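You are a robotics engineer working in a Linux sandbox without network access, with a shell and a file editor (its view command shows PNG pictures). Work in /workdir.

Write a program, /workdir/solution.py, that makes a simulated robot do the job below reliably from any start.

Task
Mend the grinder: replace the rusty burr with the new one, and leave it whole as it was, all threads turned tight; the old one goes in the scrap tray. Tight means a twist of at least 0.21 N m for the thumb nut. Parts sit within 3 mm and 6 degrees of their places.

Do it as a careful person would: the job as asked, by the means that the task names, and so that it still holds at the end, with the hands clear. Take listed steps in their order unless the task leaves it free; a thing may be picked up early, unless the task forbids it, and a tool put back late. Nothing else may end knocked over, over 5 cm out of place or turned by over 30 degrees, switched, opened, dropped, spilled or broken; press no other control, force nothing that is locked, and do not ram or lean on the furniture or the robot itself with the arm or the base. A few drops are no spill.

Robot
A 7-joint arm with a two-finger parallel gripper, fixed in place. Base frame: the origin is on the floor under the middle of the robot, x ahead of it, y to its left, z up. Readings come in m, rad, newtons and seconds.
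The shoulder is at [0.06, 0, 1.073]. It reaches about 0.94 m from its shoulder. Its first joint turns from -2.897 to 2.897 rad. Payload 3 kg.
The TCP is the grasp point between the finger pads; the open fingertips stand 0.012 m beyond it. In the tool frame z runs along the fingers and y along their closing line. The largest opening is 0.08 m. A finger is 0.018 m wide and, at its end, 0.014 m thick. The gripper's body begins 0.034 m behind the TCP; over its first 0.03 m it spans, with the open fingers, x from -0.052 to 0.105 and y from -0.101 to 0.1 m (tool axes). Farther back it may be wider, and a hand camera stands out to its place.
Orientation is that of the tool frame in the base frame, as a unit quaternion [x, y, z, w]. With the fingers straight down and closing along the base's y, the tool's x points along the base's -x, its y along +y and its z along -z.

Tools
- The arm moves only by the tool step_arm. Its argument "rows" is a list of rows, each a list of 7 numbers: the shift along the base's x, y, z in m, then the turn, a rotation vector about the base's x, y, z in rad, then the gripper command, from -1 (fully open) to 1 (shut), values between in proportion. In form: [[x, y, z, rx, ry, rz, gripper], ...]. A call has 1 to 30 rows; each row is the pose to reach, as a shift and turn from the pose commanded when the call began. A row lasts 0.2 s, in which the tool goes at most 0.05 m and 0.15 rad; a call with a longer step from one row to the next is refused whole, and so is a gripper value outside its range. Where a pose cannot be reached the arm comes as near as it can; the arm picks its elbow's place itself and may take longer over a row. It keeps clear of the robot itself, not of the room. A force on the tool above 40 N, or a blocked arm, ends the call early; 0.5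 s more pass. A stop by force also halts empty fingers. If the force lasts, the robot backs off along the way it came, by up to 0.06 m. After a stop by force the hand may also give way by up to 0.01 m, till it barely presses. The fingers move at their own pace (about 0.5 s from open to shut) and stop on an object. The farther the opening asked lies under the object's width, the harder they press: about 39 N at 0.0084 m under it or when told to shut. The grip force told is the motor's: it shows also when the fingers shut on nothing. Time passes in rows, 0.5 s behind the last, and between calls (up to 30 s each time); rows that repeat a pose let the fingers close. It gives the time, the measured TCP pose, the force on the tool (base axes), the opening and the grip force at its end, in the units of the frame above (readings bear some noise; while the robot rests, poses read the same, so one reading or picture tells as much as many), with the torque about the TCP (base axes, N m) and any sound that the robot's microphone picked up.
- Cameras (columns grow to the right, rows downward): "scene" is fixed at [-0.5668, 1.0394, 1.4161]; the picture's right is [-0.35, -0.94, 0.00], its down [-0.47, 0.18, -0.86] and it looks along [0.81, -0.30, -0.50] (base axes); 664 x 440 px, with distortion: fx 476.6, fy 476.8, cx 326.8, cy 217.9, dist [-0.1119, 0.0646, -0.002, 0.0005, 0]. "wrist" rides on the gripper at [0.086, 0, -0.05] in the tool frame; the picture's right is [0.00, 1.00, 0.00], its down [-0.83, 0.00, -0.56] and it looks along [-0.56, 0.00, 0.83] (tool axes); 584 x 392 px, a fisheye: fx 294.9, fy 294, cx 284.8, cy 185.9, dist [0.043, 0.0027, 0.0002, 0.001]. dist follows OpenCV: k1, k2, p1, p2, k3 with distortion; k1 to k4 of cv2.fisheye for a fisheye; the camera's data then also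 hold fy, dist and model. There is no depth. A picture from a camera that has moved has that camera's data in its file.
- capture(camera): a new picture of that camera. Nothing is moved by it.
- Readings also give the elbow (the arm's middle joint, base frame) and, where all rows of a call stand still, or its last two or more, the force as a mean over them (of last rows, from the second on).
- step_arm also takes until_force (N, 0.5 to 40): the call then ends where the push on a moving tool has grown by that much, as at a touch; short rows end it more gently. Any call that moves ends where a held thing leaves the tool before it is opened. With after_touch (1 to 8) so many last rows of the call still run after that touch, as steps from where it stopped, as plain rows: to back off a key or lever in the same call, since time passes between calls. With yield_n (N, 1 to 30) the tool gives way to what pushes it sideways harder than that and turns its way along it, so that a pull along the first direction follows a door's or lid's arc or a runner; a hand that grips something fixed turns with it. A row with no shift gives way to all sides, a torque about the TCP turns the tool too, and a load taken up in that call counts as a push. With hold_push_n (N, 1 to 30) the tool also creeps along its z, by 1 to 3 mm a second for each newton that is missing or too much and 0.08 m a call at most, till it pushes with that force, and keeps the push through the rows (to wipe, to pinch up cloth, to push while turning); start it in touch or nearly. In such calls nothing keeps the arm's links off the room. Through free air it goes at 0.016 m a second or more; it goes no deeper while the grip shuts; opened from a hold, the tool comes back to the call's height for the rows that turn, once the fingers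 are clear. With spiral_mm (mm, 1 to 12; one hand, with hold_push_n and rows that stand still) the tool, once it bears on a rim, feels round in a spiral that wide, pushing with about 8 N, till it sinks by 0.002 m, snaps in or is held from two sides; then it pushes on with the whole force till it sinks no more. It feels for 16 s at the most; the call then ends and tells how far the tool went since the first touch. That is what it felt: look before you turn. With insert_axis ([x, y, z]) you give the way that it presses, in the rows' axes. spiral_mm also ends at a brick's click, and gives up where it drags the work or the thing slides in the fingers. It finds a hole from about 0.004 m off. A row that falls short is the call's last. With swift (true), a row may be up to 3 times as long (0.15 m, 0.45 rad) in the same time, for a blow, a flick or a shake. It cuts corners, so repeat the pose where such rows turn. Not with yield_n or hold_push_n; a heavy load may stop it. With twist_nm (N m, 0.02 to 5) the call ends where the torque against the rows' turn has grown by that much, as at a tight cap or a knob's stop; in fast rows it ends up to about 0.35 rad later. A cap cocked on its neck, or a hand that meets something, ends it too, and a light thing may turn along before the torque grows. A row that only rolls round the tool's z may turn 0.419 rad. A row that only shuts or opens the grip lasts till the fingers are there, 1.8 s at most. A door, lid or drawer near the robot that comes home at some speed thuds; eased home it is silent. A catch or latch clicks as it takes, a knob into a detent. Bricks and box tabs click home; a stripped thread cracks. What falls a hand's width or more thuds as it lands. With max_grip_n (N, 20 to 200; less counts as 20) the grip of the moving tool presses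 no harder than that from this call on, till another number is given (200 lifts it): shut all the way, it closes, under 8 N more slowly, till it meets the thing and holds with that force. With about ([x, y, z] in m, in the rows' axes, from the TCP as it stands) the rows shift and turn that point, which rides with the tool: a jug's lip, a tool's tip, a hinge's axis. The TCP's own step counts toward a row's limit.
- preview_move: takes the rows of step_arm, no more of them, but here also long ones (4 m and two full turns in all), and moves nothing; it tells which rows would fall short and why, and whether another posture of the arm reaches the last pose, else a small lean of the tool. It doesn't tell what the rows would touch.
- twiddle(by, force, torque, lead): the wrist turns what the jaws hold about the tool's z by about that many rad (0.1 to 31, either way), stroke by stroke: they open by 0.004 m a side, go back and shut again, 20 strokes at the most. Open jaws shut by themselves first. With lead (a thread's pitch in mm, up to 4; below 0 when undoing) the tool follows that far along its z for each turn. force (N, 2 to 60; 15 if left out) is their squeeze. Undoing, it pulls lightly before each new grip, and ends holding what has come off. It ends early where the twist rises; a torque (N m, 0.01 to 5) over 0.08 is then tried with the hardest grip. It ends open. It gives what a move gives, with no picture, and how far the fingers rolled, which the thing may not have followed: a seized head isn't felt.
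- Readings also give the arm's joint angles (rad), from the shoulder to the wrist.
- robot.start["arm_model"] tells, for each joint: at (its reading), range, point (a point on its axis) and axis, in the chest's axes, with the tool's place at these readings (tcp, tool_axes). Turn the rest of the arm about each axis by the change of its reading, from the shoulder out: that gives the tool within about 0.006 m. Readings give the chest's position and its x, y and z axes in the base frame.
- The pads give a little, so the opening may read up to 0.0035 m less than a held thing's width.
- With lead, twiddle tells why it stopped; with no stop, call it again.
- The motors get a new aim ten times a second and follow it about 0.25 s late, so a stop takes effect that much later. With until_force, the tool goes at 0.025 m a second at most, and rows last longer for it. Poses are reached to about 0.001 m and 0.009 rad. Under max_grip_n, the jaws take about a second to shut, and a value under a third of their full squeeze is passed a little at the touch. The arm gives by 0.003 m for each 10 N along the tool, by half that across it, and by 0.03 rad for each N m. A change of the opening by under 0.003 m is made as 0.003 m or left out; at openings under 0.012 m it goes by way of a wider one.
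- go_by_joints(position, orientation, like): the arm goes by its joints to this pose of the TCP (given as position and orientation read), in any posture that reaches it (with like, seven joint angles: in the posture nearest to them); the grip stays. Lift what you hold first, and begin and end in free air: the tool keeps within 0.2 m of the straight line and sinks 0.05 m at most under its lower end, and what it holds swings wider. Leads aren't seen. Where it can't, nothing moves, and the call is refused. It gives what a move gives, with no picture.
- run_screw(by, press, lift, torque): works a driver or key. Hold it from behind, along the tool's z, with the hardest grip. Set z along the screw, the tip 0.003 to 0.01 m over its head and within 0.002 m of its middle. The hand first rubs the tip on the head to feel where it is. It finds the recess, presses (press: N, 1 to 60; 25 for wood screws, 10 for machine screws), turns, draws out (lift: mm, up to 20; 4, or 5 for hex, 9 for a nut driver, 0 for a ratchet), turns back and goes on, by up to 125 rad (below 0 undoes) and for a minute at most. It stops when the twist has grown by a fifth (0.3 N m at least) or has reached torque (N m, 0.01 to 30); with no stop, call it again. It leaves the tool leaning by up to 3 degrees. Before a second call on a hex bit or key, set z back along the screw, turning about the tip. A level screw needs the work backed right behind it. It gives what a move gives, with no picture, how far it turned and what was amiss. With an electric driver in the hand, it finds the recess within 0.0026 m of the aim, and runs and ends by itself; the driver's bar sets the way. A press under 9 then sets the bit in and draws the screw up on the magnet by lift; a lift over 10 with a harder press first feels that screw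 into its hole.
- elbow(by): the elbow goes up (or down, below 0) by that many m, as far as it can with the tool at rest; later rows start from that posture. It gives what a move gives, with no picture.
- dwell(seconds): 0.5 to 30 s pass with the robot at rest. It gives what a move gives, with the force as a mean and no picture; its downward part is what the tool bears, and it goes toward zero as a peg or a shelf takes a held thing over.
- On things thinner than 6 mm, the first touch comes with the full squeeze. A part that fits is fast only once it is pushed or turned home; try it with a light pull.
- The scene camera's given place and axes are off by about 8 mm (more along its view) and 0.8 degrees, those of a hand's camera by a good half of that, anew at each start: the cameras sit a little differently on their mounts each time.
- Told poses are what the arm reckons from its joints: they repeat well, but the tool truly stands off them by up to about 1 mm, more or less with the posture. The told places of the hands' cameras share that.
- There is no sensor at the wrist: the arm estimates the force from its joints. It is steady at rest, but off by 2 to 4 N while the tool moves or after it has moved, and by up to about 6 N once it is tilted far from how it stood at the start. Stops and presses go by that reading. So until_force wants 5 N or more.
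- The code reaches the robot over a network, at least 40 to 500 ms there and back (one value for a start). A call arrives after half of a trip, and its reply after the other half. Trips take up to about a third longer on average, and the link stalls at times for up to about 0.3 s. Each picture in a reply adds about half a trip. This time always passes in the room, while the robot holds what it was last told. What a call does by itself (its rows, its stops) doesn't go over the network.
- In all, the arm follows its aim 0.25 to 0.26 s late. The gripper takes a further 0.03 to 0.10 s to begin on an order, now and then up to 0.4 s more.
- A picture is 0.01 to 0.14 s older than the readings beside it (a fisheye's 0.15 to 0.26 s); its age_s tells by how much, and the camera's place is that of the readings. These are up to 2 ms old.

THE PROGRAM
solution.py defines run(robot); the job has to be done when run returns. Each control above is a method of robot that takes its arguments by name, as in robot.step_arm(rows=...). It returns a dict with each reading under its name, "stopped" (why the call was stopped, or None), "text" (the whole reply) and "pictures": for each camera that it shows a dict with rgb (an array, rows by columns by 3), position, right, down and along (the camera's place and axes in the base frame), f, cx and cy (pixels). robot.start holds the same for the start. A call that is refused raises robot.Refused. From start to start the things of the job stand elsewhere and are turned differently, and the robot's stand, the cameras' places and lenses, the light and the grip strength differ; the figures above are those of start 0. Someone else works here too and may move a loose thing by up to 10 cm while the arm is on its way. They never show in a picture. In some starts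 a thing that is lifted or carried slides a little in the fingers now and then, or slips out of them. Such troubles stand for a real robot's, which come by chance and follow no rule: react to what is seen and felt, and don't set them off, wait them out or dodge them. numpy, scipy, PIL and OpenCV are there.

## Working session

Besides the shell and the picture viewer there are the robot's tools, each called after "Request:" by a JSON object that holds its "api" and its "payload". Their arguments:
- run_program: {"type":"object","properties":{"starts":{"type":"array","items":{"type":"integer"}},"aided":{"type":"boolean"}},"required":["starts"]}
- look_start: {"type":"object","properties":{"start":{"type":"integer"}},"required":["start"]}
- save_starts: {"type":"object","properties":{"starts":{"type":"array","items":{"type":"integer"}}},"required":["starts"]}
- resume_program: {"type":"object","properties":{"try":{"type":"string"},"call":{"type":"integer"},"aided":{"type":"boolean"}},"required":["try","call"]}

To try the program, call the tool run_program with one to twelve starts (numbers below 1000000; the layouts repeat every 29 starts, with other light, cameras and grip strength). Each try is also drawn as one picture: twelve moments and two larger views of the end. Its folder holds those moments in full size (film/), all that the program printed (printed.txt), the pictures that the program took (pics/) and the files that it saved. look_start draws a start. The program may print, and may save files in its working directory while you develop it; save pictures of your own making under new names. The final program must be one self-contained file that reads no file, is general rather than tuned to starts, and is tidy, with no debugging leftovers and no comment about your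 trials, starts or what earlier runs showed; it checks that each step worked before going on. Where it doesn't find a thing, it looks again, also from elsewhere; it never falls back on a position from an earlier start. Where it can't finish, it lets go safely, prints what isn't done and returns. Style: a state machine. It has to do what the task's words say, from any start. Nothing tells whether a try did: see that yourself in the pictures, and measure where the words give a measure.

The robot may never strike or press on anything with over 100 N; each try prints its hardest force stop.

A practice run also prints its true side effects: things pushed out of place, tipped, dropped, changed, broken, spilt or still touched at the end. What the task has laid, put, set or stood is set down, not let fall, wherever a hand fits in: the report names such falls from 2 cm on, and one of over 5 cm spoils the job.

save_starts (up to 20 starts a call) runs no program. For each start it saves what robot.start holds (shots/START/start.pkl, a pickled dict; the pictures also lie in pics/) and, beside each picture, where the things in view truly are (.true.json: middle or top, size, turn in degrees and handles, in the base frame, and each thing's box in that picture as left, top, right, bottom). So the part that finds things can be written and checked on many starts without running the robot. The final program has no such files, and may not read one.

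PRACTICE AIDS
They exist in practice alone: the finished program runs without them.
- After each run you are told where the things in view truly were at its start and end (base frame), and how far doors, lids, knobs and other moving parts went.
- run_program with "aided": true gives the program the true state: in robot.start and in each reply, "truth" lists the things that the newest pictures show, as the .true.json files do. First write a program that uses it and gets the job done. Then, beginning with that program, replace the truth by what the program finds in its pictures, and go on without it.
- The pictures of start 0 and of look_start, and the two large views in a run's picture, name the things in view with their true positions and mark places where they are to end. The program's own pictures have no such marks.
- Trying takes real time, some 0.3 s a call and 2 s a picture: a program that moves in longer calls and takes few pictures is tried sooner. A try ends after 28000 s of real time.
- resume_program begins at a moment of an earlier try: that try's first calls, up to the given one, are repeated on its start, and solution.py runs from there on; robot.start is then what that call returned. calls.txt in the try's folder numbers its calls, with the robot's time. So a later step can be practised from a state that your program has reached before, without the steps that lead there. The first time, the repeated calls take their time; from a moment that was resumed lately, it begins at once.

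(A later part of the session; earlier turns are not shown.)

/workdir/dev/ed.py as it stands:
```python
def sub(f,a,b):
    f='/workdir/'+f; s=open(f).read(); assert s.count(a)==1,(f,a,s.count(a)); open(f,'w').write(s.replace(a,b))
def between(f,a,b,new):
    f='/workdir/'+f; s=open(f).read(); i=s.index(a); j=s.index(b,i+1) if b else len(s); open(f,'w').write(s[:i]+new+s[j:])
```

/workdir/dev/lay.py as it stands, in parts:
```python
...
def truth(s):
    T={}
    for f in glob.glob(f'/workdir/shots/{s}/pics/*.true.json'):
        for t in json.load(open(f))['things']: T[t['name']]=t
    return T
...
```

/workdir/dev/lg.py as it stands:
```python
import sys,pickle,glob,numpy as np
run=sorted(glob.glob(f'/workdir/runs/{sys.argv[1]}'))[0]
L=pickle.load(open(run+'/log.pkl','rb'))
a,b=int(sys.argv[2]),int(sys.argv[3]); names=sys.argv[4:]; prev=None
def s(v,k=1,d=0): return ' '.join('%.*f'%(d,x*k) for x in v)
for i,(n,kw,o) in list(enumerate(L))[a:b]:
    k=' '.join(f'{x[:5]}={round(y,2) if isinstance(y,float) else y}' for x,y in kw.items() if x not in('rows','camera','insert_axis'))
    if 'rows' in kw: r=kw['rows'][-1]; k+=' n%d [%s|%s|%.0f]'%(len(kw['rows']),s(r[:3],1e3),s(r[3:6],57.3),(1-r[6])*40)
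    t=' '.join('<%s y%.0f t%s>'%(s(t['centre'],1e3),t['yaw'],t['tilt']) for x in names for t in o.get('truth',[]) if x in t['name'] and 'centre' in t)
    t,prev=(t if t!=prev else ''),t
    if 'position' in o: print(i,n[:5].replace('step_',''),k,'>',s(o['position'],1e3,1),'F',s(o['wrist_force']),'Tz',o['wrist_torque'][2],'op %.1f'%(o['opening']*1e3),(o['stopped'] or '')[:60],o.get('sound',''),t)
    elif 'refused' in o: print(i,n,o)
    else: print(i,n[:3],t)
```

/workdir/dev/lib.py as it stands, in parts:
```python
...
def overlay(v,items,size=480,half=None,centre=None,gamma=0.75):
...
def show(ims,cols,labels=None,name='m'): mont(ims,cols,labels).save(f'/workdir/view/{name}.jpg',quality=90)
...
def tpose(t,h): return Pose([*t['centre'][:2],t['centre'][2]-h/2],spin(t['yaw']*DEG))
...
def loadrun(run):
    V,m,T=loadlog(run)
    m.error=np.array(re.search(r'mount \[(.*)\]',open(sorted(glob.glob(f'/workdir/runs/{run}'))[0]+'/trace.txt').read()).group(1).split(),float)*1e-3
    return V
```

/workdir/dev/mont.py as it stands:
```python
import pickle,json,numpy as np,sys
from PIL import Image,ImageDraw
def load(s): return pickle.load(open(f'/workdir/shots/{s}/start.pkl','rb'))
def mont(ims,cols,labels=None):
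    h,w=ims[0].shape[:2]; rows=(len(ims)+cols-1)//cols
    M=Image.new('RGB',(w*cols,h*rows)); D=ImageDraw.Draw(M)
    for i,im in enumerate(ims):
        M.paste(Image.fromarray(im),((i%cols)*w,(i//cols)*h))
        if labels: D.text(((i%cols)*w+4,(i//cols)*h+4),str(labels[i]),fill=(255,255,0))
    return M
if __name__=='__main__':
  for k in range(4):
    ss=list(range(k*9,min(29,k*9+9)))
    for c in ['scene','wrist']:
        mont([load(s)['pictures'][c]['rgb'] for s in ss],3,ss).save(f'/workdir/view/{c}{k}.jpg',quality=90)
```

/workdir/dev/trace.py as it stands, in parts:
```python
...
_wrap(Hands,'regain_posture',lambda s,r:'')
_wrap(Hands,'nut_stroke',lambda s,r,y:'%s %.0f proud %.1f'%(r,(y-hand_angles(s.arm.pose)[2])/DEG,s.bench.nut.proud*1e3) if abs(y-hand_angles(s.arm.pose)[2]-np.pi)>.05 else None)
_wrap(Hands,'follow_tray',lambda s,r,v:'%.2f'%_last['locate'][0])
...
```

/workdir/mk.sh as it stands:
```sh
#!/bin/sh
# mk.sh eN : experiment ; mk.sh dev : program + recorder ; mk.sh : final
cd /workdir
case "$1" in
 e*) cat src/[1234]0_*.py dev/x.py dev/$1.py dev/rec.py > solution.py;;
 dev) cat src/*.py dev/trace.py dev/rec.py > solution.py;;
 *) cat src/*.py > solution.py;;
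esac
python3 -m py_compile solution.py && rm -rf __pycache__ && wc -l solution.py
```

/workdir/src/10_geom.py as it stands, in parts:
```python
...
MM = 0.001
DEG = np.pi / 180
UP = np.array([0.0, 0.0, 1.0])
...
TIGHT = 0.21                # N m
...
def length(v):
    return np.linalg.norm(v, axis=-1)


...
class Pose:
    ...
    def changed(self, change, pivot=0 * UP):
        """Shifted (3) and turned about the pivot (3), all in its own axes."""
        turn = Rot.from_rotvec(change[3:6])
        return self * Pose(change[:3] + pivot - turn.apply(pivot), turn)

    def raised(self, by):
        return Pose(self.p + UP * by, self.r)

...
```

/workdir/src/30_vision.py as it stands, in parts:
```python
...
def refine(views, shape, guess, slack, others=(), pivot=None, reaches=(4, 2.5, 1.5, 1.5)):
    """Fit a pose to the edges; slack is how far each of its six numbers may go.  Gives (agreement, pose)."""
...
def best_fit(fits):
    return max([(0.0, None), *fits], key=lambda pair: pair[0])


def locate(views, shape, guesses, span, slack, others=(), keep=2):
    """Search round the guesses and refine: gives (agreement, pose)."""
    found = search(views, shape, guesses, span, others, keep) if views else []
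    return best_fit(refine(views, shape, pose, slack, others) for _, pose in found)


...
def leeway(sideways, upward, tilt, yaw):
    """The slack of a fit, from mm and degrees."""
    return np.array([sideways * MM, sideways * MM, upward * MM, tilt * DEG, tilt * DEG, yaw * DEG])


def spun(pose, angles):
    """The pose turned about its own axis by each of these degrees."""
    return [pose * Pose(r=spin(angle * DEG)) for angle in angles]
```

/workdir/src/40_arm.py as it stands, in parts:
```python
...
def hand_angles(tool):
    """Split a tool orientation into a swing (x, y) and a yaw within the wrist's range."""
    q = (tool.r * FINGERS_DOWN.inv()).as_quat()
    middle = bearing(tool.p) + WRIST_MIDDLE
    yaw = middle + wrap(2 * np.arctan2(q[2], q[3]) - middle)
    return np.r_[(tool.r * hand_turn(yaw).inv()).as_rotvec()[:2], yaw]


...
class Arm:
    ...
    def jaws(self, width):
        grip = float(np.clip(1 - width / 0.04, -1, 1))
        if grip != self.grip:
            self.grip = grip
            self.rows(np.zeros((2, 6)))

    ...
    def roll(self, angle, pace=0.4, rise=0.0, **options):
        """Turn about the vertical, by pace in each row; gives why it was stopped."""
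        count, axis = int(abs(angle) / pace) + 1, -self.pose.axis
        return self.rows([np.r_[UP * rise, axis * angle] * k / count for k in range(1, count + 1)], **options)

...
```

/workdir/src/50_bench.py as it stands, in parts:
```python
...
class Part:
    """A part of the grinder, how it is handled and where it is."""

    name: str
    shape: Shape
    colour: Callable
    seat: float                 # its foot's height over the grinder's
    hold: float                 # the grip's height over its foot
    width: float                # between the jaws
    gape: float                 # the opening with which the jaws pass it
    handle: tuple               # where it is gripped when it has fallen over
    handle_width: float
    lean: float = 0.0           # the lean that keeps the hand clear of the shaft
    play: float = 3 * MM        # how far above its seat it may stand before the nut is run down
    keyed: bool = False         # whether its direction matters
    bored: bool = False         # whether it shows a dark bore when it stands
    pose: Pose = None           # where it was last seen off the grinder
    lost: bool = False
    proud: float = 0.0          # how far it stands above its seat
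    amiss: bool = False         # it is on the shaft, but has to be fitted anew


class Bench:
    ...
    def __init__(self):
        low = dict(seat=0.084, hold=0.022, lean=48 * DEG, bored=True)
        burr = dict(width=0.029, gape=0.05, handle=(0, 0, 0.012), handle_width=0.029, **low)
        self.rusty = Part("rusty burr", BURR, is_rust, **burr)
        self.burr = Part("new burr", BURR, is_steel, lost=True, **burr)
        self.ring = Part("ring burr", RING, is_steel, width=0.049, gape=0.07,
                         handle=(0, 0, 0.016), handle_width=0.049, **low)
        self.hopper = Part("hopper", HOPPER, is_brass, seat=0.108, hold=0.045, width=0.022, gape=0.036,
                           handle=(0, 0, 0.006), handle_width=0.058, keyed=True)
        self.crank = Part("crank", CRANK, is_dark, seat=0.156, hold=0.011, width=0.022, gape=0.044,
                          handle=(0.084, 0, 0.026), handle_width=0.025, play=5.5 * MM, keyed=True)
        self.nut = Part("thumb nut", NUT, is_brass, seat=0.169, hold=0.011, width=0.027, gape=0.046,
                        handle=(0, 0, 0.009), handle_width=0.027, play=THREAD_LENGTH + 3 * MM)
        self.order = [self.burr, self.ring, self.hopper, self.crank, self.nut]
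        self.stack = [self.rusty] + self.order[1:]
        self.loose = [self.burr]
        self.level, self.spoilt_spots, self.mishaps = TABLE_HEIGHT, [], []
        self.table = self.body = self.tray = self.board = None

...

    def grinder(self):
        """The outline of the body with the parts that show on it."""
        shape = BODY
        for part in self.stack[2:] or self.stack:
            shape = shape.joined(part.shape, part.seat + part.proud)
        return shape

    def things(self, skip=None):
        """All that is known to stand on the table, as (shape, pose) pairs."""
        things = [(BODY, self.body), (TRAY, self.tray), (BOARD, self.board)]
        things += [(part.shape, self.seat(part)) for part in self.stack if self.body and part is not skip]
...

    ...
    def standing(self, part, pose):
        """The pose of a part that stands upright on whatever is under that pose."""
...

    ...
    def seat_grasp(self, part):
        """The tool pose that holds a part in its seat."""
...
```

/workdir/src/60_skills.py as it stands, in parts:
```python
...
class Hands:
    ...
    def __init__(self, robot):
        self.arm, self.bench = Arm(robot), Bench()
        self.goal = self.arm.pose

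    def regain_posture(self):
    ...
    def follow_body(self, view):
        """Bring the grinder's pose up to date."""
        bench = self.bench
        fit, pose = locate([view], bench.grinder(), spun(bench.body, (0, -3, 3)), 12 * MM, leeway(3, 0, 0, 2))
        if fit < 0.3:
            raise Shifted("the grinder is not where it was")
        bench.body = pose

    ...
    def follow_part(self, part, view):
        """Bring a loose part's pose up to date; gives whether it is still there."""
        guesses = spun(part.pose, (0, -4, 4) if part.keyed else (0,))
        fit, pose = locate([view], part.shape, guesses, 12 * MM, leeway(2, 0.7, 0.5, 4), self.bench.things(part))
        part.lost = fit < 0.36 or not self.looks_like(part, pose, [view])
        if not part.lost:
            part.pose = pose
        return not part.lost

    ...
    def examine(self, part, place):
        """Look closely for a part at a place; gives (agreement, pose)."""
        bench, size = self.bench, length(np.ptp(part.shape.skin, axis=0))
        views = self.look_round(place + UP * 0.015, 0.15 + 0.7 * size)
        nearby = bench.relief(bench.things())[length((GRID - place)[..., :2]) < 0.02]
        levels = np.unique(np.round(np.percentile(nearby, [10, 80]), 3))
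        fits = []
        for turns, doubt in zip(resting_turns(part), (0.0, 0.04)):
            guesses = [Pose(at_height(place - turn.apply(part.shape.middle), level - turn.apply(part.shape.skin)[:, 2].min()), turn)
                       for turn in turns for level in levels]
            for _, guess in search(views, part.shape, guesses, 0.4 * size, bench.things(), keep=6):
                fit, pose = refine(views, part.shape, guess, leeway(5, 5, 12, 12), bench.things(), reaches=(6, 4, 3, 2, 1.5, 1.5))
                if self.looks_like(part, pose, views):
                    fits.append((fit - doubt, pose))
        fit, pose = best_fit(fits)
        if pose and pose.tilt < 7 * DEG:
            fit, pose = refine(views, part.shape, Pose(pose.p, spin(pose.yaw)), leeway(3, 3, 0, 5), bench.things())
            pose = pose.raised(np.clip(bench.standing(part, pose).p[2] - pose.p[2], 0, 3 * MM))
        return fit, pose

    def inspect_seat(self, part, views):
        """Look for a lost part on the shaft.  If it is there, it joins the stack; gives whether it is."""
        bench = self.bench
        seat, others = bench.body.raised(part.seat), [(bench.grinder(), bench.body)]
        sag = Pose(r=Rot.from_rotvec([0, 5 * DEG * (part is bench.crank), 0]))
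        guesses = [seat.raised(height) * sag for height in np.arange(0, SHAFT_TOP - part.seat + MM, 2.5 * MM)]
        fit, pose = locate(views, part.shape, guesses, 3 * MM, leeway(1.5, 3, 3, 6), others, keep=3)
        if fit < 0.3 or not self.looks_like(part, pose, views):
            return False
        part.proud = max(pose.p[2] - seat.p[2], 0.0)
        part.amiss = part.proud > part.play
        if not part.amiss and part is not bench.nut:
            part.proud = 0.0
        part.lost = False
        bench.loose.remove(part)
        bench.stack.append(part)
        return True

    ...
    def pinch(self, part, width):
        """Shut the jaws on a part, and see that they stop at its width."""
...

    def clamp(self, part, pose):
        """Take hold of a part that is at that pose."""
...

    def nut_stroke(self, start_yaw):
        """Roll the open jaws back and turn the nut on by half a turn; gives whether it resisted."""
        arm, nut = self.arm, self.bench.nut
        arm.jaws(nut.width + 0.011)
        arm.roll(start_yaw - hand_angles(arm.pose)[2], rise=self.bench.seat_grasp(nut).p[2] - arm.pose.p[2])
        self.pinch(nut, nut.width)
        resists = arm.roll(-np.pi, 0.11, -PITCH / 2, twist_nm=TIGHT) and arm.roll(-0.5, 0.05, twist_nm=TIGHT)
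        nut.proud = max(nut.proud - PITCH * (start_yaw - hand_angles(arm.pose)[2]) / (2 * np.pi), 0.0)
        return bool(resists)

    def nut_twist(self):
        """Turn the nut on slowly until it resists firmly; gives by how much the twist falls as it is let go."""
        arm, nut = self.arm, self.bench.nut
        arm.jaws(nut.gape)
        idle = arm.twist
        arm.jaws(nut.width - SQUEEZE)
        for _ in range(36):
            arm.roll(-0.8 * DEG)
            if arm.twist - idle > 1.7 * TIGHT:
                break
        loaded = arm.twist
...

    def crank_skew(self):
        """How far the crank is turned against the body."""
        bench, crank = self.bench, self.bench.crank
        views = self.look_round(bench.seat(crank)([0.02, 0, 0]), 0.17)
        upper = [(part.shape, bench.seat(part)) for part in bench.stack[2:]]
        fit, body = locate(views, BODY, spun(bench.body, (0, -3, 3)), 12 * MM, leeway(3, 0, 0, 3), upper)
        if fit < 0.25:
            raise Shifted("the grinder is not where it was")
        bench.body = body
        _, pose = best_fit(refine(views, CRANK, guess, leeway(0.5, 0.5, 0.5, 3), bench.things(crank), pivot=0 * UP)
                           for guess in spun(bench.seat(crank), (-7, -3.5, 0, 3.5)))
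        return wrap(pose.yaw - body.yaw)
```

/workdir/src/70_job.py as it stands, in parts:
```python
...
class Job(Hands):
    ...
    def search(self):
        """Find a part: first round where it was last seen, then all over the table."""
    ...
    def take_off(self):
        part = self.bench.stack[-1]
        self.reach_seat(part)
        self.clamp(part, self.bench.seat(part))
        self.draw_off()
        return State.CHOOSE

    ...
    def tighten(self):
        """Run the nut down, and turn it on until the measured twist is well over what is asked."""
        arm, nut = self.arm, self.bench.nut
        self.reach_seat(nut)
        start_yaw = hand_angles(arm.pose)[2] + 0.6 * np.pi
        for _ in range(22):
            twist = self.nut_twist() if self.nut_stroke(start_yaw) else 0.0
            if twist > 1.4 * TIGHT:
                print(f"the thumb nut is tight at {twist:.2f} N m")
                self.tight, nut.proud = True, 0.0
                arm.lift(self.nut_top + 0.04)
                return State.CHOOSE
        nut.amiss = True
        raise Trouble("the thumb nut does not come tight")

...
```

Request:
{"api": "resume_program", "payload": {"try": "032_start58", "call": 460, "aided": true}}

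```text
start 58: the program ran to its end; ended at 1103 s after 39 calls; force stops 0; side effects: mill nut is still touched; picture: runs/033_start58/film.png
truly, at the start (base frame, m): hand grinder body middle [0.402, 0.523, 0.81], turned -11.0 degrees; new burr middle [0.46, 0.409, 0.735], turned 167.0 degrees; ring burr middle [0.402, 0.523, 0.82], turned -11.0 degrees; bean hopper middle [0.402, 0.523, 0.852], turned -11.0 degrees; grinder crank middle [0.444, 0.515, 0.895], turned -11.0 degrees; thumb nut middle [0.402, 0.523, 0.898], turned -11.0 degrees; rusty burr middle [0.402, 0.523, 0.819], turned -11.0 degrees; mill scrap top [0.237, 0.693, 0.724], turned -72.0 degrees
truly, at the end (base frame, m): hand grinder body middle [0.402, 0.522, 0.81], turned -11.0 degrees; new burr middle [0.401, 0.523, 0.819], turned -50.0 degrees; ring burr middle [0.401, 0.522, 0.82], turned -15.0 degrees; bean hopper middle [0.401, 0.523, 0.852], turned -13.0 degrees; grinder crank middle [0.443, 0.513, 0.895], turned -12.0 degrees; thumb nut middle [0.402, 0.522, 0.898], turned -28.0 degrees; rusty burr middle [0.235, 0.693, 0.739], turned 61.0 degrees; mill scrap top [0.237, 0.693, 0.724], turned -72.0 degrees; scrap tray middle [0.237, 0.693, 0.734], turned -72.0 degrees; grinder parts board middle [0.681, 0.334, 0.73], turned -45.0 degrees
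10 -0.12 n-123 c-11 h-12 b-11 | 0.29 n-127 c-11 h-12 b-11 | 0.25 n-130 c-11 h-12 b-11 | 0.29 n-140 c-12 h-12 b-11 | 0.05 n-140 c-12 h-12 b-11 | 0.05 n-28 c-11 h-12 b-11
7 -0.04 n-109 c-11 h-12 b-11 | 0.24 n-116 c-11 h-12 b-11 | 0.28 n-123 c-11 h-12 b-11 | 0.40 n-129 c-12 h-12 b-11 | 0.34 n-136 c-12 h-12 b-11 | -0.03 n-137 c-12 h-12 b-11 | 0.03 n-27 c-11 h-12 b-11
5 -0.02 n-105 c-11 h-12 b-11 | 0.22 n-109 c-11 h-12 b-11 | 0.24 n-114 c-12 h-12 b-11 | 0.34 n-119 c-12 h-12 b-11 | 0.32 n-124 c-12 h-13 b-11 | 0.22 n-129 c-12 h-13 b-11 | 0.42 n-134 c-13 h-13 b-11 | 0.13 n-134 c-13 h-13 b-11 | 0.05 n-27 c-12 h-13 b-11
10 0.01 n-109 c-12 h-13 b-11 | 0.33 n-118 c-12 h-13 b-11 | 0.36 n-128 c-12 h-13 b-11 | 0.36 n-138 c-13 h-13 b-11 | 0.05 n-138 c-13 h-13 b-11 | 0.14 n-27 c-12 h-13 b-11
7 -0.14 n-115 c-12 h-13 b-11 | 0.30 n-121 c-12 h-13 b-11 | 0.24 n-128 c-12 h-13 b-11 | 0.46 n-135 c-13 h-13 b-11 | 0.01 n-135 c-13 h-13 b-11 | 0.12 n-28 c-12 h-13 b-11
```

```bash
cd /workdir && python3 - <<'E'
import sys; sys.path.insert(0,'dev')
from ed import *
A='src/40_arm.py'; B='src/50_bench.py'; S='src/60_skills.py'; J='src/70_job.py'
between(S,'    def nut_stroke','    def crank_skew','''    def nut_stroke(self, start_yaw):
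        """Roll the open jaws back and turn the nut on by half a turn; gives whether it seemed to resist."""
        arm, nut = self.arm, self.bench.nut
        arm.jaws(nut.width + 0.011)
        arm.roll(start_yaw - hand_angles(arm.pose)[2], rise=self.bench.seat_grasp(nut).p[2] - arm.pose.p[2])
        self.idle_twists.append(arm.twist)
        self.pinch(nut, nut.width)
        return bool(arm.roll(-np.pi, 0.11, -PITCH / 2, twist_nm=1.2 * TIGHT))

    def nut_twist(self):
        """Turn the nut on in brisk steps (slow ones drag the crank along) and let go; gives the twist that it took."""
        arm, twists = self.arm, [0.0]
        while len(twists) < 8 and np.mean(twists[-2:]) < 1.6 * TIGHT:
            arm.roll(-9 * DEG)
            twists.append(arm.twist - np.mean(self.idle_twists))
        loaded = arm.twist
        arm.jaws(self.bench.nut.gape)
        return min(np.mean(twists[-2:]), loaded - arm.twist)

''')
sub(S,"        self.goal = self.arm.pose\n","        self.goal, self.idle_twists = self.arm.pose, []\n")
between(J,"        start_yaw = hand_angles","            if twist > 1.4",'''        start_yaw, turns = hand_angles(arm.pose)[2] + 0.65 * np.pi, 0.0
        while turns < THREAD_LENGTH / PITCH + 3:
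            twist = self.nut_twist() if self.nut_stroke(start_yaw) else 0.0
            turned = max((start_yaw - hand_angles(arm.pose)[2]) / (2 * np.pi), 0.15)
            turns, nut.proud = turns + turned, max(nut.proud - turned * PITCH, 0.0)
''')
sub(J,"twist > 1.4 * TIGHT","twist > 1.3 * TIGHT")
sub('dev/trace.py',"'%s %.0f proud %.1f'%(r,","'%s %.0f proud %.1f'%(int(r),")
import pickle
L=pickle.load(open('runs/032_start61/log.pkl','rb')); print(L[295][2]['text'][:900])
E
python3 dev/lg.py 032_start61 290 300 "grinder crank" board | cut -c1-220; grep "^#29" runs/032_start61/trace.txt; grep "follow_part\|follow_hold" runs/032_start61/trace.txt | grep " 0\.4"
```

```text
t: 534.2
position: [0.5996, 0.4224, 0.7415]
orientation: [-0.663, 0.748, -0.002, -0.002]
wrist_force: [0.6, -0.2, 1.0]
mean force: [1.02, -1.24, 2.07]
wrist_torque: [0.15, -0.14, 0.06]
opening: 0.0219
finger_force: 35.8
joint angles: [0.915, 0.934, -0.284, 1.574, 0.358, 0.688, -0.99]
elbow: [0.2621, 0.225, 1.1971]
joints allow a turn about the tool's z of: [3.316, -3.316]
chest position: [-0.0001, 0.0001, 1.073]
chest axes: [[1.0, 0.0, 0.0], [0.0, 1.0, 0.0], [0.0, 0.0, 1.0]]
stops so far: 1, the hardest at 40 N
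stopped in row 2: the force on the tool passed its limit at 40 N (the readings are from after the stop); the commanded pose is now the measured one
290   n10 [213 -106 7|-0 0 -21|44] > 599.4 421.8 947.5 F 1 1 -0 Tz -0.13 op 44.1   <595 377 747 y-97 t0> <658 357 730 y-38 t0>
291   n15 [0 0 -151|0 -0 -0|44] > 599.0 422.2 796.3 F 1 -3 2 Tz -0.09 op 44.1   
292 cap 
293   n3 [1 0 -20|0 0 -0|44] > 599.2 421.9 775.6 F 0 0 1 Tz -0.04 op 44.1   
294  until=7 n7 [0 0 -35|0 0 0|44] > 600.0 422.2 741.7 F 2 0 1 Tz -0.01 op 44.1   
295   n2 [0 0 0|0 0 0|11] > 599.6 422.4 741.5 F 1 -0 1 Tz 0.06 op 21.9 stopped in row 2: the force on the tool passed its limit at   
296   n28 [-215 115 188|0 -0 19|11] > 384.2 537.4 929.9 F 0 -0 1 Tz 0.06 op 21.9   <395 493 935 y-78 t0> <658 357 730 y-38 t0>
297   n3 [-0 -0 7|0 -0 0|11] > 384.0 537.4 937.0 F 0 1 -1 Tz -0.1 op 21.9   <394 493 942 y-78 t0> <658 357 730 y-38 t0>
298 cap 
299   n3 [-0 -0 -14|1 0 3|11] > 383.8 537.7 922.6 F 0 -1 -1 Tz -0.01 op 21.9   <396 494 927 y-75 t1> <658 357 730 y-38 t0>
#292 follow_part crank True 0.69 [594.6 379.6 746.3] tilt 0.3 | err [-0.4  2.6 -0.7] tilt 0 dyaw 0.4
#295 pick_up == done t 534
#298 follow_hold crank 0.57 off [ 0.  -0.4  0.7] lean -0.5  0.6 | err [-0.9  2.   1.1] tilt 0 dyaw 0.2
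#298 follow_body 0.54 [384. 537. 721.] -75.2 | err [-2.  0.  1.] 2.8
#140 follow_part thumb nut True 0.53 [460.5 380.5 729.3] tilt 0.4 | err [-1.5  1.5  0.3] tilt 0
#150 follow_hold crank 0.52 off [ 0.9 -1.2 -4.1] lean -0.5  0.4 | err [-0.2  0.6 -0.4] tilt 6 dyaw -0.3
#167 follow_hold hopper 0.69 off [-0.1 -0.1 -0.1] lean -0.6  0.6 | err [-1.3  0.4  1.5] tilt 1 dyaw 0.7
#174 follow_part hopper True 0.77 [359.6 700.4 745.8] tilt 0.2 | err [-1.4  0.4  1.8] tilt 0 dyaw -0.1
#185 follow_hold ring burr 0.81 off [-0.2 -0.5  0.4] lean 47.3  0.5 | err [-0.4  0.2  1.5] tilt 0
#193 follow_part ring burr True 0.59 [520.1 540.4 735.7] tilt 0.6 | err [-0.9  0.4 -0.3] tilt 0
#213 follow_part rusty burr True 0.77 [234.9 652.4 740.4] tilt 0.4 | err [-1.1  0.4  1.4] tilt 0
#216 follow_part new burr True 0.41 [275.4 440.9 735.2] tilt 9.0 | err [-0.6  0.9  0.2] tilt 0
#220 follow_hold new burr 0.44 off [ 0.3 -0.6  0.5] lean -26.6  2.0 | err [-0.3  1.6  0.8] tilt 0
#278 follow_hold hopper 0.67 off [-0.2  0.5 -0.8] lean -0.4  0.6 | err [-0.9  0.4  1.3] tilt 0 dyaw -0.0
#292 follow_part crank True 0.69 [594.6 379.6 746.3] tilt 0.3 | err [-0.4  2.6 -0.7] tilt 0 dyaw 0.4
```

```bash
cd /workdir && cat > dev/t10.py <<'E'
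exec(open('/workdir/dev/lib.py').read())
ims=[];lab=[]
for run in('031_start25','032_start61'):
    V=loadrun(run); n=int(re.search(r'#(\d+) examine',open(f'/workdir/runs/{run}/trace.txt').read()).group(1))
    n2=int(re.search(r'#(\d+) follow_part new',open(f'/workdir/runs/{run}/trace.txt').read()).group(1))
    for i in [k for k in V if 42<k<=n]+[n2]:
        p=tpose(V[i].truth['new burr'],.03); f,q=locate([V[i]],BURR,[p],.004,leeway(2,1,0,0))
        ims.append(overlay(V[i],[(BURR,q)],330,half=70,centre=p.p+UP*.015)); lab.append('%d %.2f d%.0f'%(i,f,length(V[i].told.p-p.p)*1e3))
show(ims,3,lab)
E
python3 dev/t10.py
```

```text
(no output)
```

View /workdir/view/m.jpg

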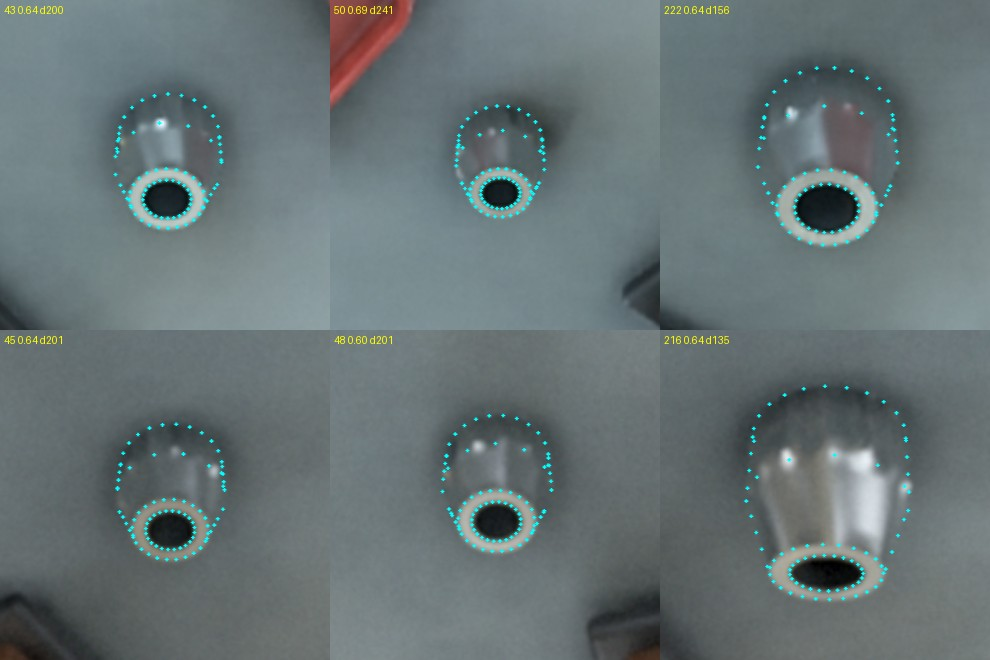

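```bash
cd /workdir && python3 - <<'E'
import sys; sys.path.insert(0,'dev')
from ed import *
A='src/40_arm.py'; B='src/50_bench.py'; S='src/60_skills.py'; J='src/70_job.py'
between(S,"        fit, pose = best_fit(fits)\n        if pose and","    def inspect_seat",'''        fit, pose = best_fit(fits)
        if pose is None:
            return fit, pose
        if pose.tilt < 15 * DEG:
            upright_fit, upright = refine(views, part.shape, bench.standing(part, pose), leeway(4, 0, 0, 5), bench.things())
            if upright_fit > fit - 0.1 or (pose.tilt < 7 * DEG and abs(upright.p[2] - pose.p[2]) < 3.5 * MM):
                pose = upright
        return np.mean([refine([view], part.shape, pose, leeway(1, 1, 0, 0), bench.things())[0] for view in views]), pose

''')
sub(S,"leeway(2, 0.7, 0.5, 4)","leeway(2, 0.3, 0.5, 4)")
sub(S,'''        fit, pose = locate([view], bench.grinder(), spun(bench.body, (0, -3, 3)), 12 * MM, leeway(3, 0, 0, 2))
        if fit < 0.3:
''','''        fit, pose = locate([view], bench.grinder(), [bench.body], 12 * MM, leeway(3, 0, 0, 0.5))
        turned = locate([view], bench.grinder(), spun(bench.body, (-3, 3)), 12 * MM, leeway(3, 0, 0, 2))
        fit, pose = best_fit([(fit + 0.05, pose), turned])
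        if fit < 0.35:
''')
sub(B,"    keyed: bool = False ","    sag: float = 0.0            # how it tilts in its seat while the nut is loose\n    keyed: bool = False ")
sub(B,"play=5.5 * MM, keyed=True","play=5.5 * MM, sag=6 * DEG, keyed=True")
sub(B,"seat=0.156, hold=0.011","seat=0.156, hold=0.012")
sub(B,"seat=0.169, hold=0.011","seat=0.169, hold=0.012")
sub(B,"    def grinder(self):",'''    def loosely_seated(self, part):
        return self.seat(part).changed(np.array([0, 0, 0, 0, part.sag, 0]), np.array([part.width / 2, 0, 0]))

    def grinder(self):''')
sub(J,"self.clamp(part, self.bench.seat(part))","self.clamp(part, self.bench.loosely_seated(part))")
between(S,"        bench = self.bench\n        seat, others","        fit, pose = locate(views, part.shape, guesses, 3","""        bench, part.proud = self.bench, 0.0
        seat, others = bench.seat(part), [(bench.grinder(), bench.body)]
        guesses = [bench.loosely_seated(part).raised(by) for by in np.arange(0, SHAFT_TOP - part.seat + MM, 2.5 * MM)]
""")
E
./mk.sh dev
```

```text
1816 solution.py
```

Request:
{"api": "run_program", "payload": {"starts": [66,69,70,71,72,73,74,86], "aided": true}}

```text
start 66: the program ran to its end; ended at 877 s after 463 calls; force stops 0; side effects: none; picture: runs/034_start66/film.png
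truly, at the start (base frame, m): hand grinder body middle [0.65, 0.529, 0.81], turned -90.0 degrees; new burr middle [0.808, 0.145, 0.743], turned 178.0 degrees; ring burr middle [0.65, 0.529, 0.82], turned -90.0 degrees; bean hopper middle [0.65, 0.529, 0.852], turned -90.0 degrees; grinder crank middle [0.65, 0.486, 0.895], turned -90.0 degrees; thumb nut middle [0.65, 0.529, 0.898], turned -90.0 degrees; rusty burr middle [0.65, 0.529, 0.819], turned -90.0 degrees; mill scrap top [0.433, 0.44, 0.724], turned -31.0 degrees; scrap tray middle [0.433, 0.44, 0.734], turned -31.0 degrees
truly, at the end (base frame, m): hand grinder body middle [0.65, 0.529, 0.81], turned -89.0 degrees; new burr middle [0.65, 0.529, 0.819], turned 71.0 degrees; ring burr middle [0.65, 0.53, 0.82], turned -90.0 degrees; bean hopper middle [0.65, 0.53, 0.852], turned -90.0 degrees; grinder crank middle [0.649, 0.486, 0.895], turned -92.0 degrees; thumb nut middle [0.65, 0.529, 0.898], turned 126.0 degrees; rusty burr middle [0.434, 0.444, 0.739], turned -178.0 degrees; mill scrap top [0.433, 0.44, 0.724], turned -31.0 degrees; scrap tray middle [0.433, 0.44, 0.734], turned -31.0 degrees
the thumb nut is tight at 0.35 N m
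the thumb nut is tight at 0.45 N m
the grinder is mended, and the rusty burr is in the scrap tray

start 69: the program ran to its end; ended at 973 s after 485 calls; force stops 0; side effects: none; picture: runs/034_start69/film.png
truly, at the start (base frame, m): hand grinder body middle [0.4, 0.627, 0.81], turned -57.0 degrees; new burr middle [0.559, 0.622, 0.735], turned -162.0 degrees; ring burr middle [0.4, 0.627, 0.82], turned -57.0 degrees; bean hopper middle [0.4, 0.627, 0.852], turned -57.0 degrees; grinder crank middle [0.424, 0.591, 0.895], turned -57.0 degrees; thumb nut middle [0.4, 0.627, 0.898], turned -57.0 degrees; mill scrap top [0.254, 0.811, 0.724], turned -68.0 degrees
truly, at the end (base frame, m): hand grinder body middle [0.401, 0.626, 0.81], turned -58.0 degrees; ring burr middle [0.402, 0.626, 0.82], turned -59.0 degrees; bean hopper middle [0.401, 0.626, 0.852], turned -59.0 degrees; grinder crank middle [0.424, 0.589, 0.895], turned -59.0 degrees; thumb nut middle [0.401, 0.626, 0.898], turned -13.0 degrees; rusty burr middle [0.251, 0.809, 0.739], turned -2.0 degrees; mill scrap top [0.254, 0.811, 0.724], turned -68.0 degrees
the thumb nut is tight at 0.47 N m
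the thumb nut is tight at 0.51 N m
the grinder is mended, and the rusty burr is in the scrap tray

start 70: the program ran to its end; ended at 881 s after 427 calls; force stops 0; side effects: none; picture: runs/034_start70/film.png
truly, at the start (base frame, m): hand grinder body middle [0.518, 0.641, 0.81], turned -4.0 degrees; new burr middle [0.611, 0.387, 0.743], turned -101.0 degrees; ring burr middle [0.518, 0.641, 0.82], turned -4.0 degrees; bean hopper middle [0.518, 0.641, 0.852], turned -4.0 degrees; grinder crank middle [0.561, 0.638, 0.895], turned -4.0 degrees; thumb nut middle [0.518, 0.641, 0.898], turned -4.0 degrees; rusty burr middle [0.518, 0.641, 0.819], turned -4.0 degrees; mill scrap top [0.312, 0.746, 0.724], turned -55.0 degrees
truly, at the end (base frame, m): hand grinder body middle [0.519, 0.642, 0.81], turned -4.0 degrees; new burr middle [0.518, 0.642, 0.819], turned -31.0 degrees; ring burr middle [0.518, 0.641, 0.82], turned -4.0 degrees; bean hopper middle [0.519, 0.642, 0.852], turned -4.0 degrees; grinder crank middle [0.561, 0.639, 0.895], turned -4.0 degrees; thumb nut middle [0.519, 0.642, 0.898], turned 57.0 degrees; rusty burr middle [0.307, 0.745, 0.739], turned 26.0 degrees; mill scrap top [0.312, 0.746, 0.724], turned -55.0 degrees
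the thumb nut is tight at 0.44 N m
the grinder is mended, and the rusty burr is in the scrap tray

start 71: the program ran to its end; ended at 842 s after 428 calls; force stops 0; side effects: none; picture: runs/034_start71/film.png
truly, at the start (base frame, m): hand grinder body middle [0.538, 0.625, 0.81], turned -62.0 degrees; new burr middle [0.502, 0.287, 0.735], turned -125.0 degrees; ring burr middle [0.538, 0.625, 0.82], turned -62.0 degrees; bean hopper middle [0.538, 0.625, 0.852], turned -62.0 degrees; grinder crank middle [0.558, 0.587, 0.895], turned -62.0 degrees; thumb nut middle [0.538, 0.625, 0.898], turned -62.0 degrees; mill scrap top [0.344, 0.759, 0.724], turned -75.0 degrees
truly, at the end (base frame, m): hand grinder body middle [0.538, 0.626, 0.81], turned -63.0 degrees; ring burr middle [0.538, 0.626, 0.82], turned -62.0 degrees; bean hopper middle [0.538, 0.626, 0.852], turned -63.0 degrees; grinder crank middle [0.557, 0.588, 0.895], turned -63.0 degrees; thumb nut middle [0.538, 0.626, 0.898], turned -3.0 degrees; rusty burr middle [0.341, 0.759, 0.739], turned -30.0 degrees; mill scrap top [0.344, 0.759, 0.724], turned -75.0 degrees
the thumb nut is tight at 0.43 N m
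the grinder is mended, and the rusty burr is in the scrap tray

start 72: the program ran to its end; ended at 915 s after 430 calls; force stops 0; side effects: none; picture: runs/034_start72/film.png
truly, at the start (base frame, m): hand grinder body middle [0.368, 0.635, 0.81], turned -85.0 degrees; new burr middle [0.23, 0.508, 0.735], turned -67.0 degrees; ring burr middle [0.368, 0.635, 0.82], turned -85.0 degrees; bean hopper middle [0.368, 0.635, 0.852], turned -85.0 degrees; grinder crank middle [0.372, 0.593, 0.895], turned -85.0 degrees; thumb nut middle [0.368, 0.635, 0.898], turned -85.0 degrees; mill scrap top [0.19, 0.795, 0.724], turned -51.0 degrees
truly, at the end (base frame, m): hand grinder body middle [0.368, 0.635, 0.81], turned -85.0 degrees; ring burr middle [0.368, 0.635, 0.82], turned -25.0 degrees; bean hopper middle [0.368, 0.635, 0.852], turned -84.0 degrees; grinder crank middle [0.371, 0.593, 0.895], turned -87.0 degrees; thumb nut middle [0.368, 0.635, 0.898], turned 61.0 degrees; rusty burr middle [0.188, 0.793, 0.739], turned -23.0 degrees; mill scrap top [0.19, 0.795, 0.724], turned -51.0 degrees
pick_up: the jaws did not close on the thumb nut
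the thumb nut is tight at 0.34 N m
the grinder is mended, and the rusty burr is in the scrap tray

start 73: the program ran to its end; ended at 780 s after 401 calls; force stops 0; side effects: none; picture: runs/034_start73/film.png
truly, at the start (base frame, m): hand grinder body middle [0.252, 0.517, 0.81], turned -5.0 degrees; new burr middle [0.622, 0.336, 0.743], turned -62.0 degrees; ring burr middle [0.252, 0.517, 0.82], turned -5.0 degrees; bean hopper middle [0.252, 0.517, 0.852], turned -5.0 degrees; grinder crank middle [0.294, 0.513, 0.895], turned -5.0 degrees; thumb nut middle [0.252, 0.517, 0.898], turned -5.0 degrees; rusty burr middle [0.252, 0.517, 0.819], turned -5.0 degrees; mill scrap top [0.252, 0.781, 0.724], turned -55.0 degrees
truly, at the end (base frame, m): hand grinder body middle [0.251, 0.517, 0.81], turned -5.0 degrees; new burr middle [0.251, 0.517, 0.819], turned -128.0 degrees; ring burr middle [0.251, 0.518, 0.82], turned -3.0 degrees; bean hopper middle [0.251, 0.518, 0.852], turned -5.0 degrees; grinder crank middle [0.294, 0.513, 0.895], turned -6.0 degrees; thumb nut middle [0.251, 0.517, 0.898], turned 29.0 degrees; rusty burr middle [0.249, 0.78, 0.739], turned 139.0 degrees; mill scrap top [0.252, 0.781, 0.724], turned -55.0 degrees
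the thumb nut is tight at 0.42 N m
the grinder is mended, and the rusty burr is in the scrap tray

start 74: the program ran to its end; ended at 876 s after 464 calls; force stops 0; side effects: none; picture: runs/034_start74/film.png
truly, at the start (base frame, m): hand grinder body middle [0.548, 0.005, 0.81], turned -98.0 degrees; new burr middle [0.571, -0.215, 0.743], turned -34.0 degrees; ring burr middle [0.548, 0.005, 0.82], turned -98.0 degrees; bean hopper middle [0.548, 0.005, 0.852], turned -98.0 degrees; grinder crank middle [0.542, -0.038, 0.895], turned -98.0 degrees; thumb nut middle [0.548, 0.005, 0.898], turned -98.0 degrees; rusty burr middle [0.548, 0.005, 0.819], turned -98.0 degrees; mill scrap top [0.625, 0.244, 0.724], turned -112.0 degrees; scrap tray middle [0.625, 0.244, 0.734], turned -112.0 degrees; grinder parts board middle [0.625, -0.244, 0.73], turned -105.0 degrees
truly, at the end (base frame, m): hand grinder body middle [0.548, 0.004, 0.81], turned -98.0 degrees; new burr middle [0.549, 0.004, 0.819], turned -18.0 degrees; ring burr middle [0.549, 0.004, 0.82], turned -100.0 degrees; bean hopper middle [0.548, 0.004, 0.852], turned -101.0 degrees; grinder crank middle [0.542, -0.038, 0.895], turned -97.0 degrees; thumb nut middle [0.548, 0.004, 0.898], turned 66.0 degrees; rusty burr middle [0.625, 0.244, 0.739], turned -120.0 degrees; mill scrap top [0.625, 0.244, 0.724], turned -112.0 degrees; scrap tray middle [0.625, 0.244, 0.734], turned -112.0 degrees
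the thumb nut is tight at 0.35 N m
the thumb nut is tight at 0.39 N m
the grinder is mended, and the rusty burr is in the scrap tray

start 86: the program ran to its end; ended at 921 s after 443 calls; force stops 1, the hardest at 40 N; side effects: none; picture: runs/034_start86/film.png
truly, at the start (base frame, m): hand grinder body middle [0.352, 0.742, 0.81], turned 30.0 degrees; new burr middle [0.503, 0.579, 0.743], turned -155.0 degrees; ring burr middle [0.352, 0.742, 0.82], turned 30.0 degrees; bean hopper middle [0.352, 0.742, 0.852], turned 30.0 degrees; grinder crank middle [0.389, 0.763, 0.895], turned 30.0 degrees; thumb nut middle [0.352, 0.742, 0.898], turned 30.0 degrees; rusty burr middle [0.352, 0.742, 0.819], turned 30.0 degrees; mill scrap top [0.082, 0.762, 0.724], turned -63.0 degrees
truly, at the end (base frame, m): hand grinder body middle [0.351, 0.742, 0.81], turned 30.0 degrees; new burr middle [0.351, 0.742, 0.819], turned 78.0 degrees; ring burr middle [0.351, 0.743, 0.82], turned 29.0 degrees; bean hopper middle [0.351, 0.742, 0.852], turned 30.0 degrees; grinder crank middle [0.388, 0.763, 0.895], turned 29.0 degrees; thumb nut middle [0.351, 0.742, 0.898], turned -80.0 degrees; rusty burr middle [0.082, 0.763, 0.739], turned 43.0 degrees; mill scrap top [0.082, 0.762, 0.724], turned -63.0 degrees
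take_off: the hand was held back on its way up
take_off: the hand was held back on its way up
the thumb nut is tight at 0.40 N m
the grinder is mended, and the rusty burr is in the scrap tray
```

```bash
cd /workdir; python3 dev/sum.py 034
```

```text
== 034_start66 464 survey 0.73 calibrate 0.59 examine 0.70 body 0.55 hold 0.65 part 0.57 tray 0.76 inspect_seat 0.62 | feel 0 regain ['#236'] parks 4
   twist ['-0.03', '0.14', '0.35', '0.45'] skew [('-3.0', ' [-90.0, -94.0]'), ('-1.8', ' [-89.0, -92.0]')] top ['0.9052', '0.9049']
   end new [0 0 9] t0 ring [ 0  1 10] t0 bean [ 0  1 42] t0 thumb [ 0  0 88] t0 crank t 0 body moved [0. 0. 0.]
== 034_start69 486 survey 0.69 calibrate 0.52 examine 0.65 body 0.48 hold 0.55 part 0.55 tray 0.61 inspect_seat 0.58 | feel 0 regain [] parks 5
   twist ['-0.04', '-0.10', '-0.09', '0.47', '0.51'] skew [('-3.3', ' [-58.0, -60.0]'), ('-1.6', ' [-58.0, -59.0]')] top ['0.9066', '0.9067']
   end new [ 0 -1  9] t0 ring [ 1  0 10] t0 bean [ 0  0 42] t0 thumb [ 0  0 88] t0 crank t 0 body moved [ 1. -1.  0.]
== 034_start70 428 survey 0.74 calibrate 0.67 examine 0.63 body 0.57 hold 0.61 part 0.51 tray 0.63 inspect_seat 0.61 | feel 0 regain [] parks 4
   twist ['-0.03', '0.01', '0.44'] skew [('-0.4', ' [-4.0, -4.0]')] top ['0.9070', '0.9069']
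   end new [-1  0  9] t0 ring [-1 -1 10] t0 bean [ 0  0 42] t0 thumb [ 0  0 88] t0 crank t 0 body moved [1. 1. 0.]
== 034_start71 429 survey 0.76 calibrate 0.64 examine 0.70 body 0.53 hold 0.61 part 0.61 tray 0.72 inspect_seat 0.61 | feel 1 regain [] parks 4
   twist ['-0.01', '0.00', '0.43'] skew [('0.3', ' [-63.0, -63.0]')] top ['0.9071', '0.9071']
   end new [-1  0  9] t0 ring [ 0  0 10] t0 bean [ 0  0 42] t0 thumb [ 0  0 88] t0 crank t 0 body moved [0. 1. 0.]
== 034_start72 431 survey 0.64 calibrate 0.65 examine 0.63 body 0.56 hold 0.57 part 0.41 tray 0.67 inspect_seat 0.60 | feel 0 regain ['#28'] parks 4
   #311 pick_up TROUBLE the jaws did not close on the thumb nut 0.41
   twist ['0.34'] skew [('-0.7', ' [-85.0, -87.0]')] top ['0.9074', '0.9072']
   end new [0 0 9] t0 ring [ 0  0 10] t0 bean [ 0  0 42] t0 thumb [ 0  0 88] t0 crank t 0 body moved [0. 0. 0.]
== 034_start73 402 survey 0.81 calibrate 0.32 examine 0.68 body 0.52 hold 0.63 part 0.51 tray 0.75 inspect_seat 0.59 | feel 0 regain [] parks 4
   twist ['0.42'] skew [('-1.0', ' [-5.0, -6.0]')] top ['0.9068', '0.9068']
   end new [0 0 9] t0 ring [ 0  1 10] t0 bean [ 0  1 42] t0 thumb [ 0  0 88] t0 crank t 0 body moved [-1.  0.  0.]
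== 034_start74 465 survey 0.78 calibrate 0.70 examine 0.73 body 0.51 hold 0.67 part 0.52 tray 0.68 inspect_seat 0.61 | feel 1 regain [] parks 4
   twist ['0.01', '0.00', '0.35', '0.39'] skew [('-3.3', ' [-98.0, -101.0]'), ('0.2', ' [-98.0, -97.0]')] top ['0.9069', '0.9070']
   end new [1 0 9] t0 ring [ 1  0 10] t0 bean [ 0  0 42] t0 thumb [ 0  0 88] t0 crank t 0 body moved [ 0. -1.  0.]
== 034_start86 444 survey 0.74 calibrate 0.69 examine 0.67 body 0.58 hold 0.59 part 0.51 inspect_seat 0.55 tray 0.57 | feel 0 regain [] parks 4
   #147 take_off TROUBLE the hand was held back on its way up 0.72
   #165 take_off TROUBLE the hand was held back on its way up 0.71
   twist ['0.01', '0.40'] skew [('-1.7', ' [30.0, 29.0]')] top ['0.9065', '0.9065']
   end new [0 0 9] t0 ring [ 0  1 10] t0 bean [ 0  0 42] t0 thumb [ 0  0 88] t0 crank t 0 body moved [-1.  0.  0.]
```

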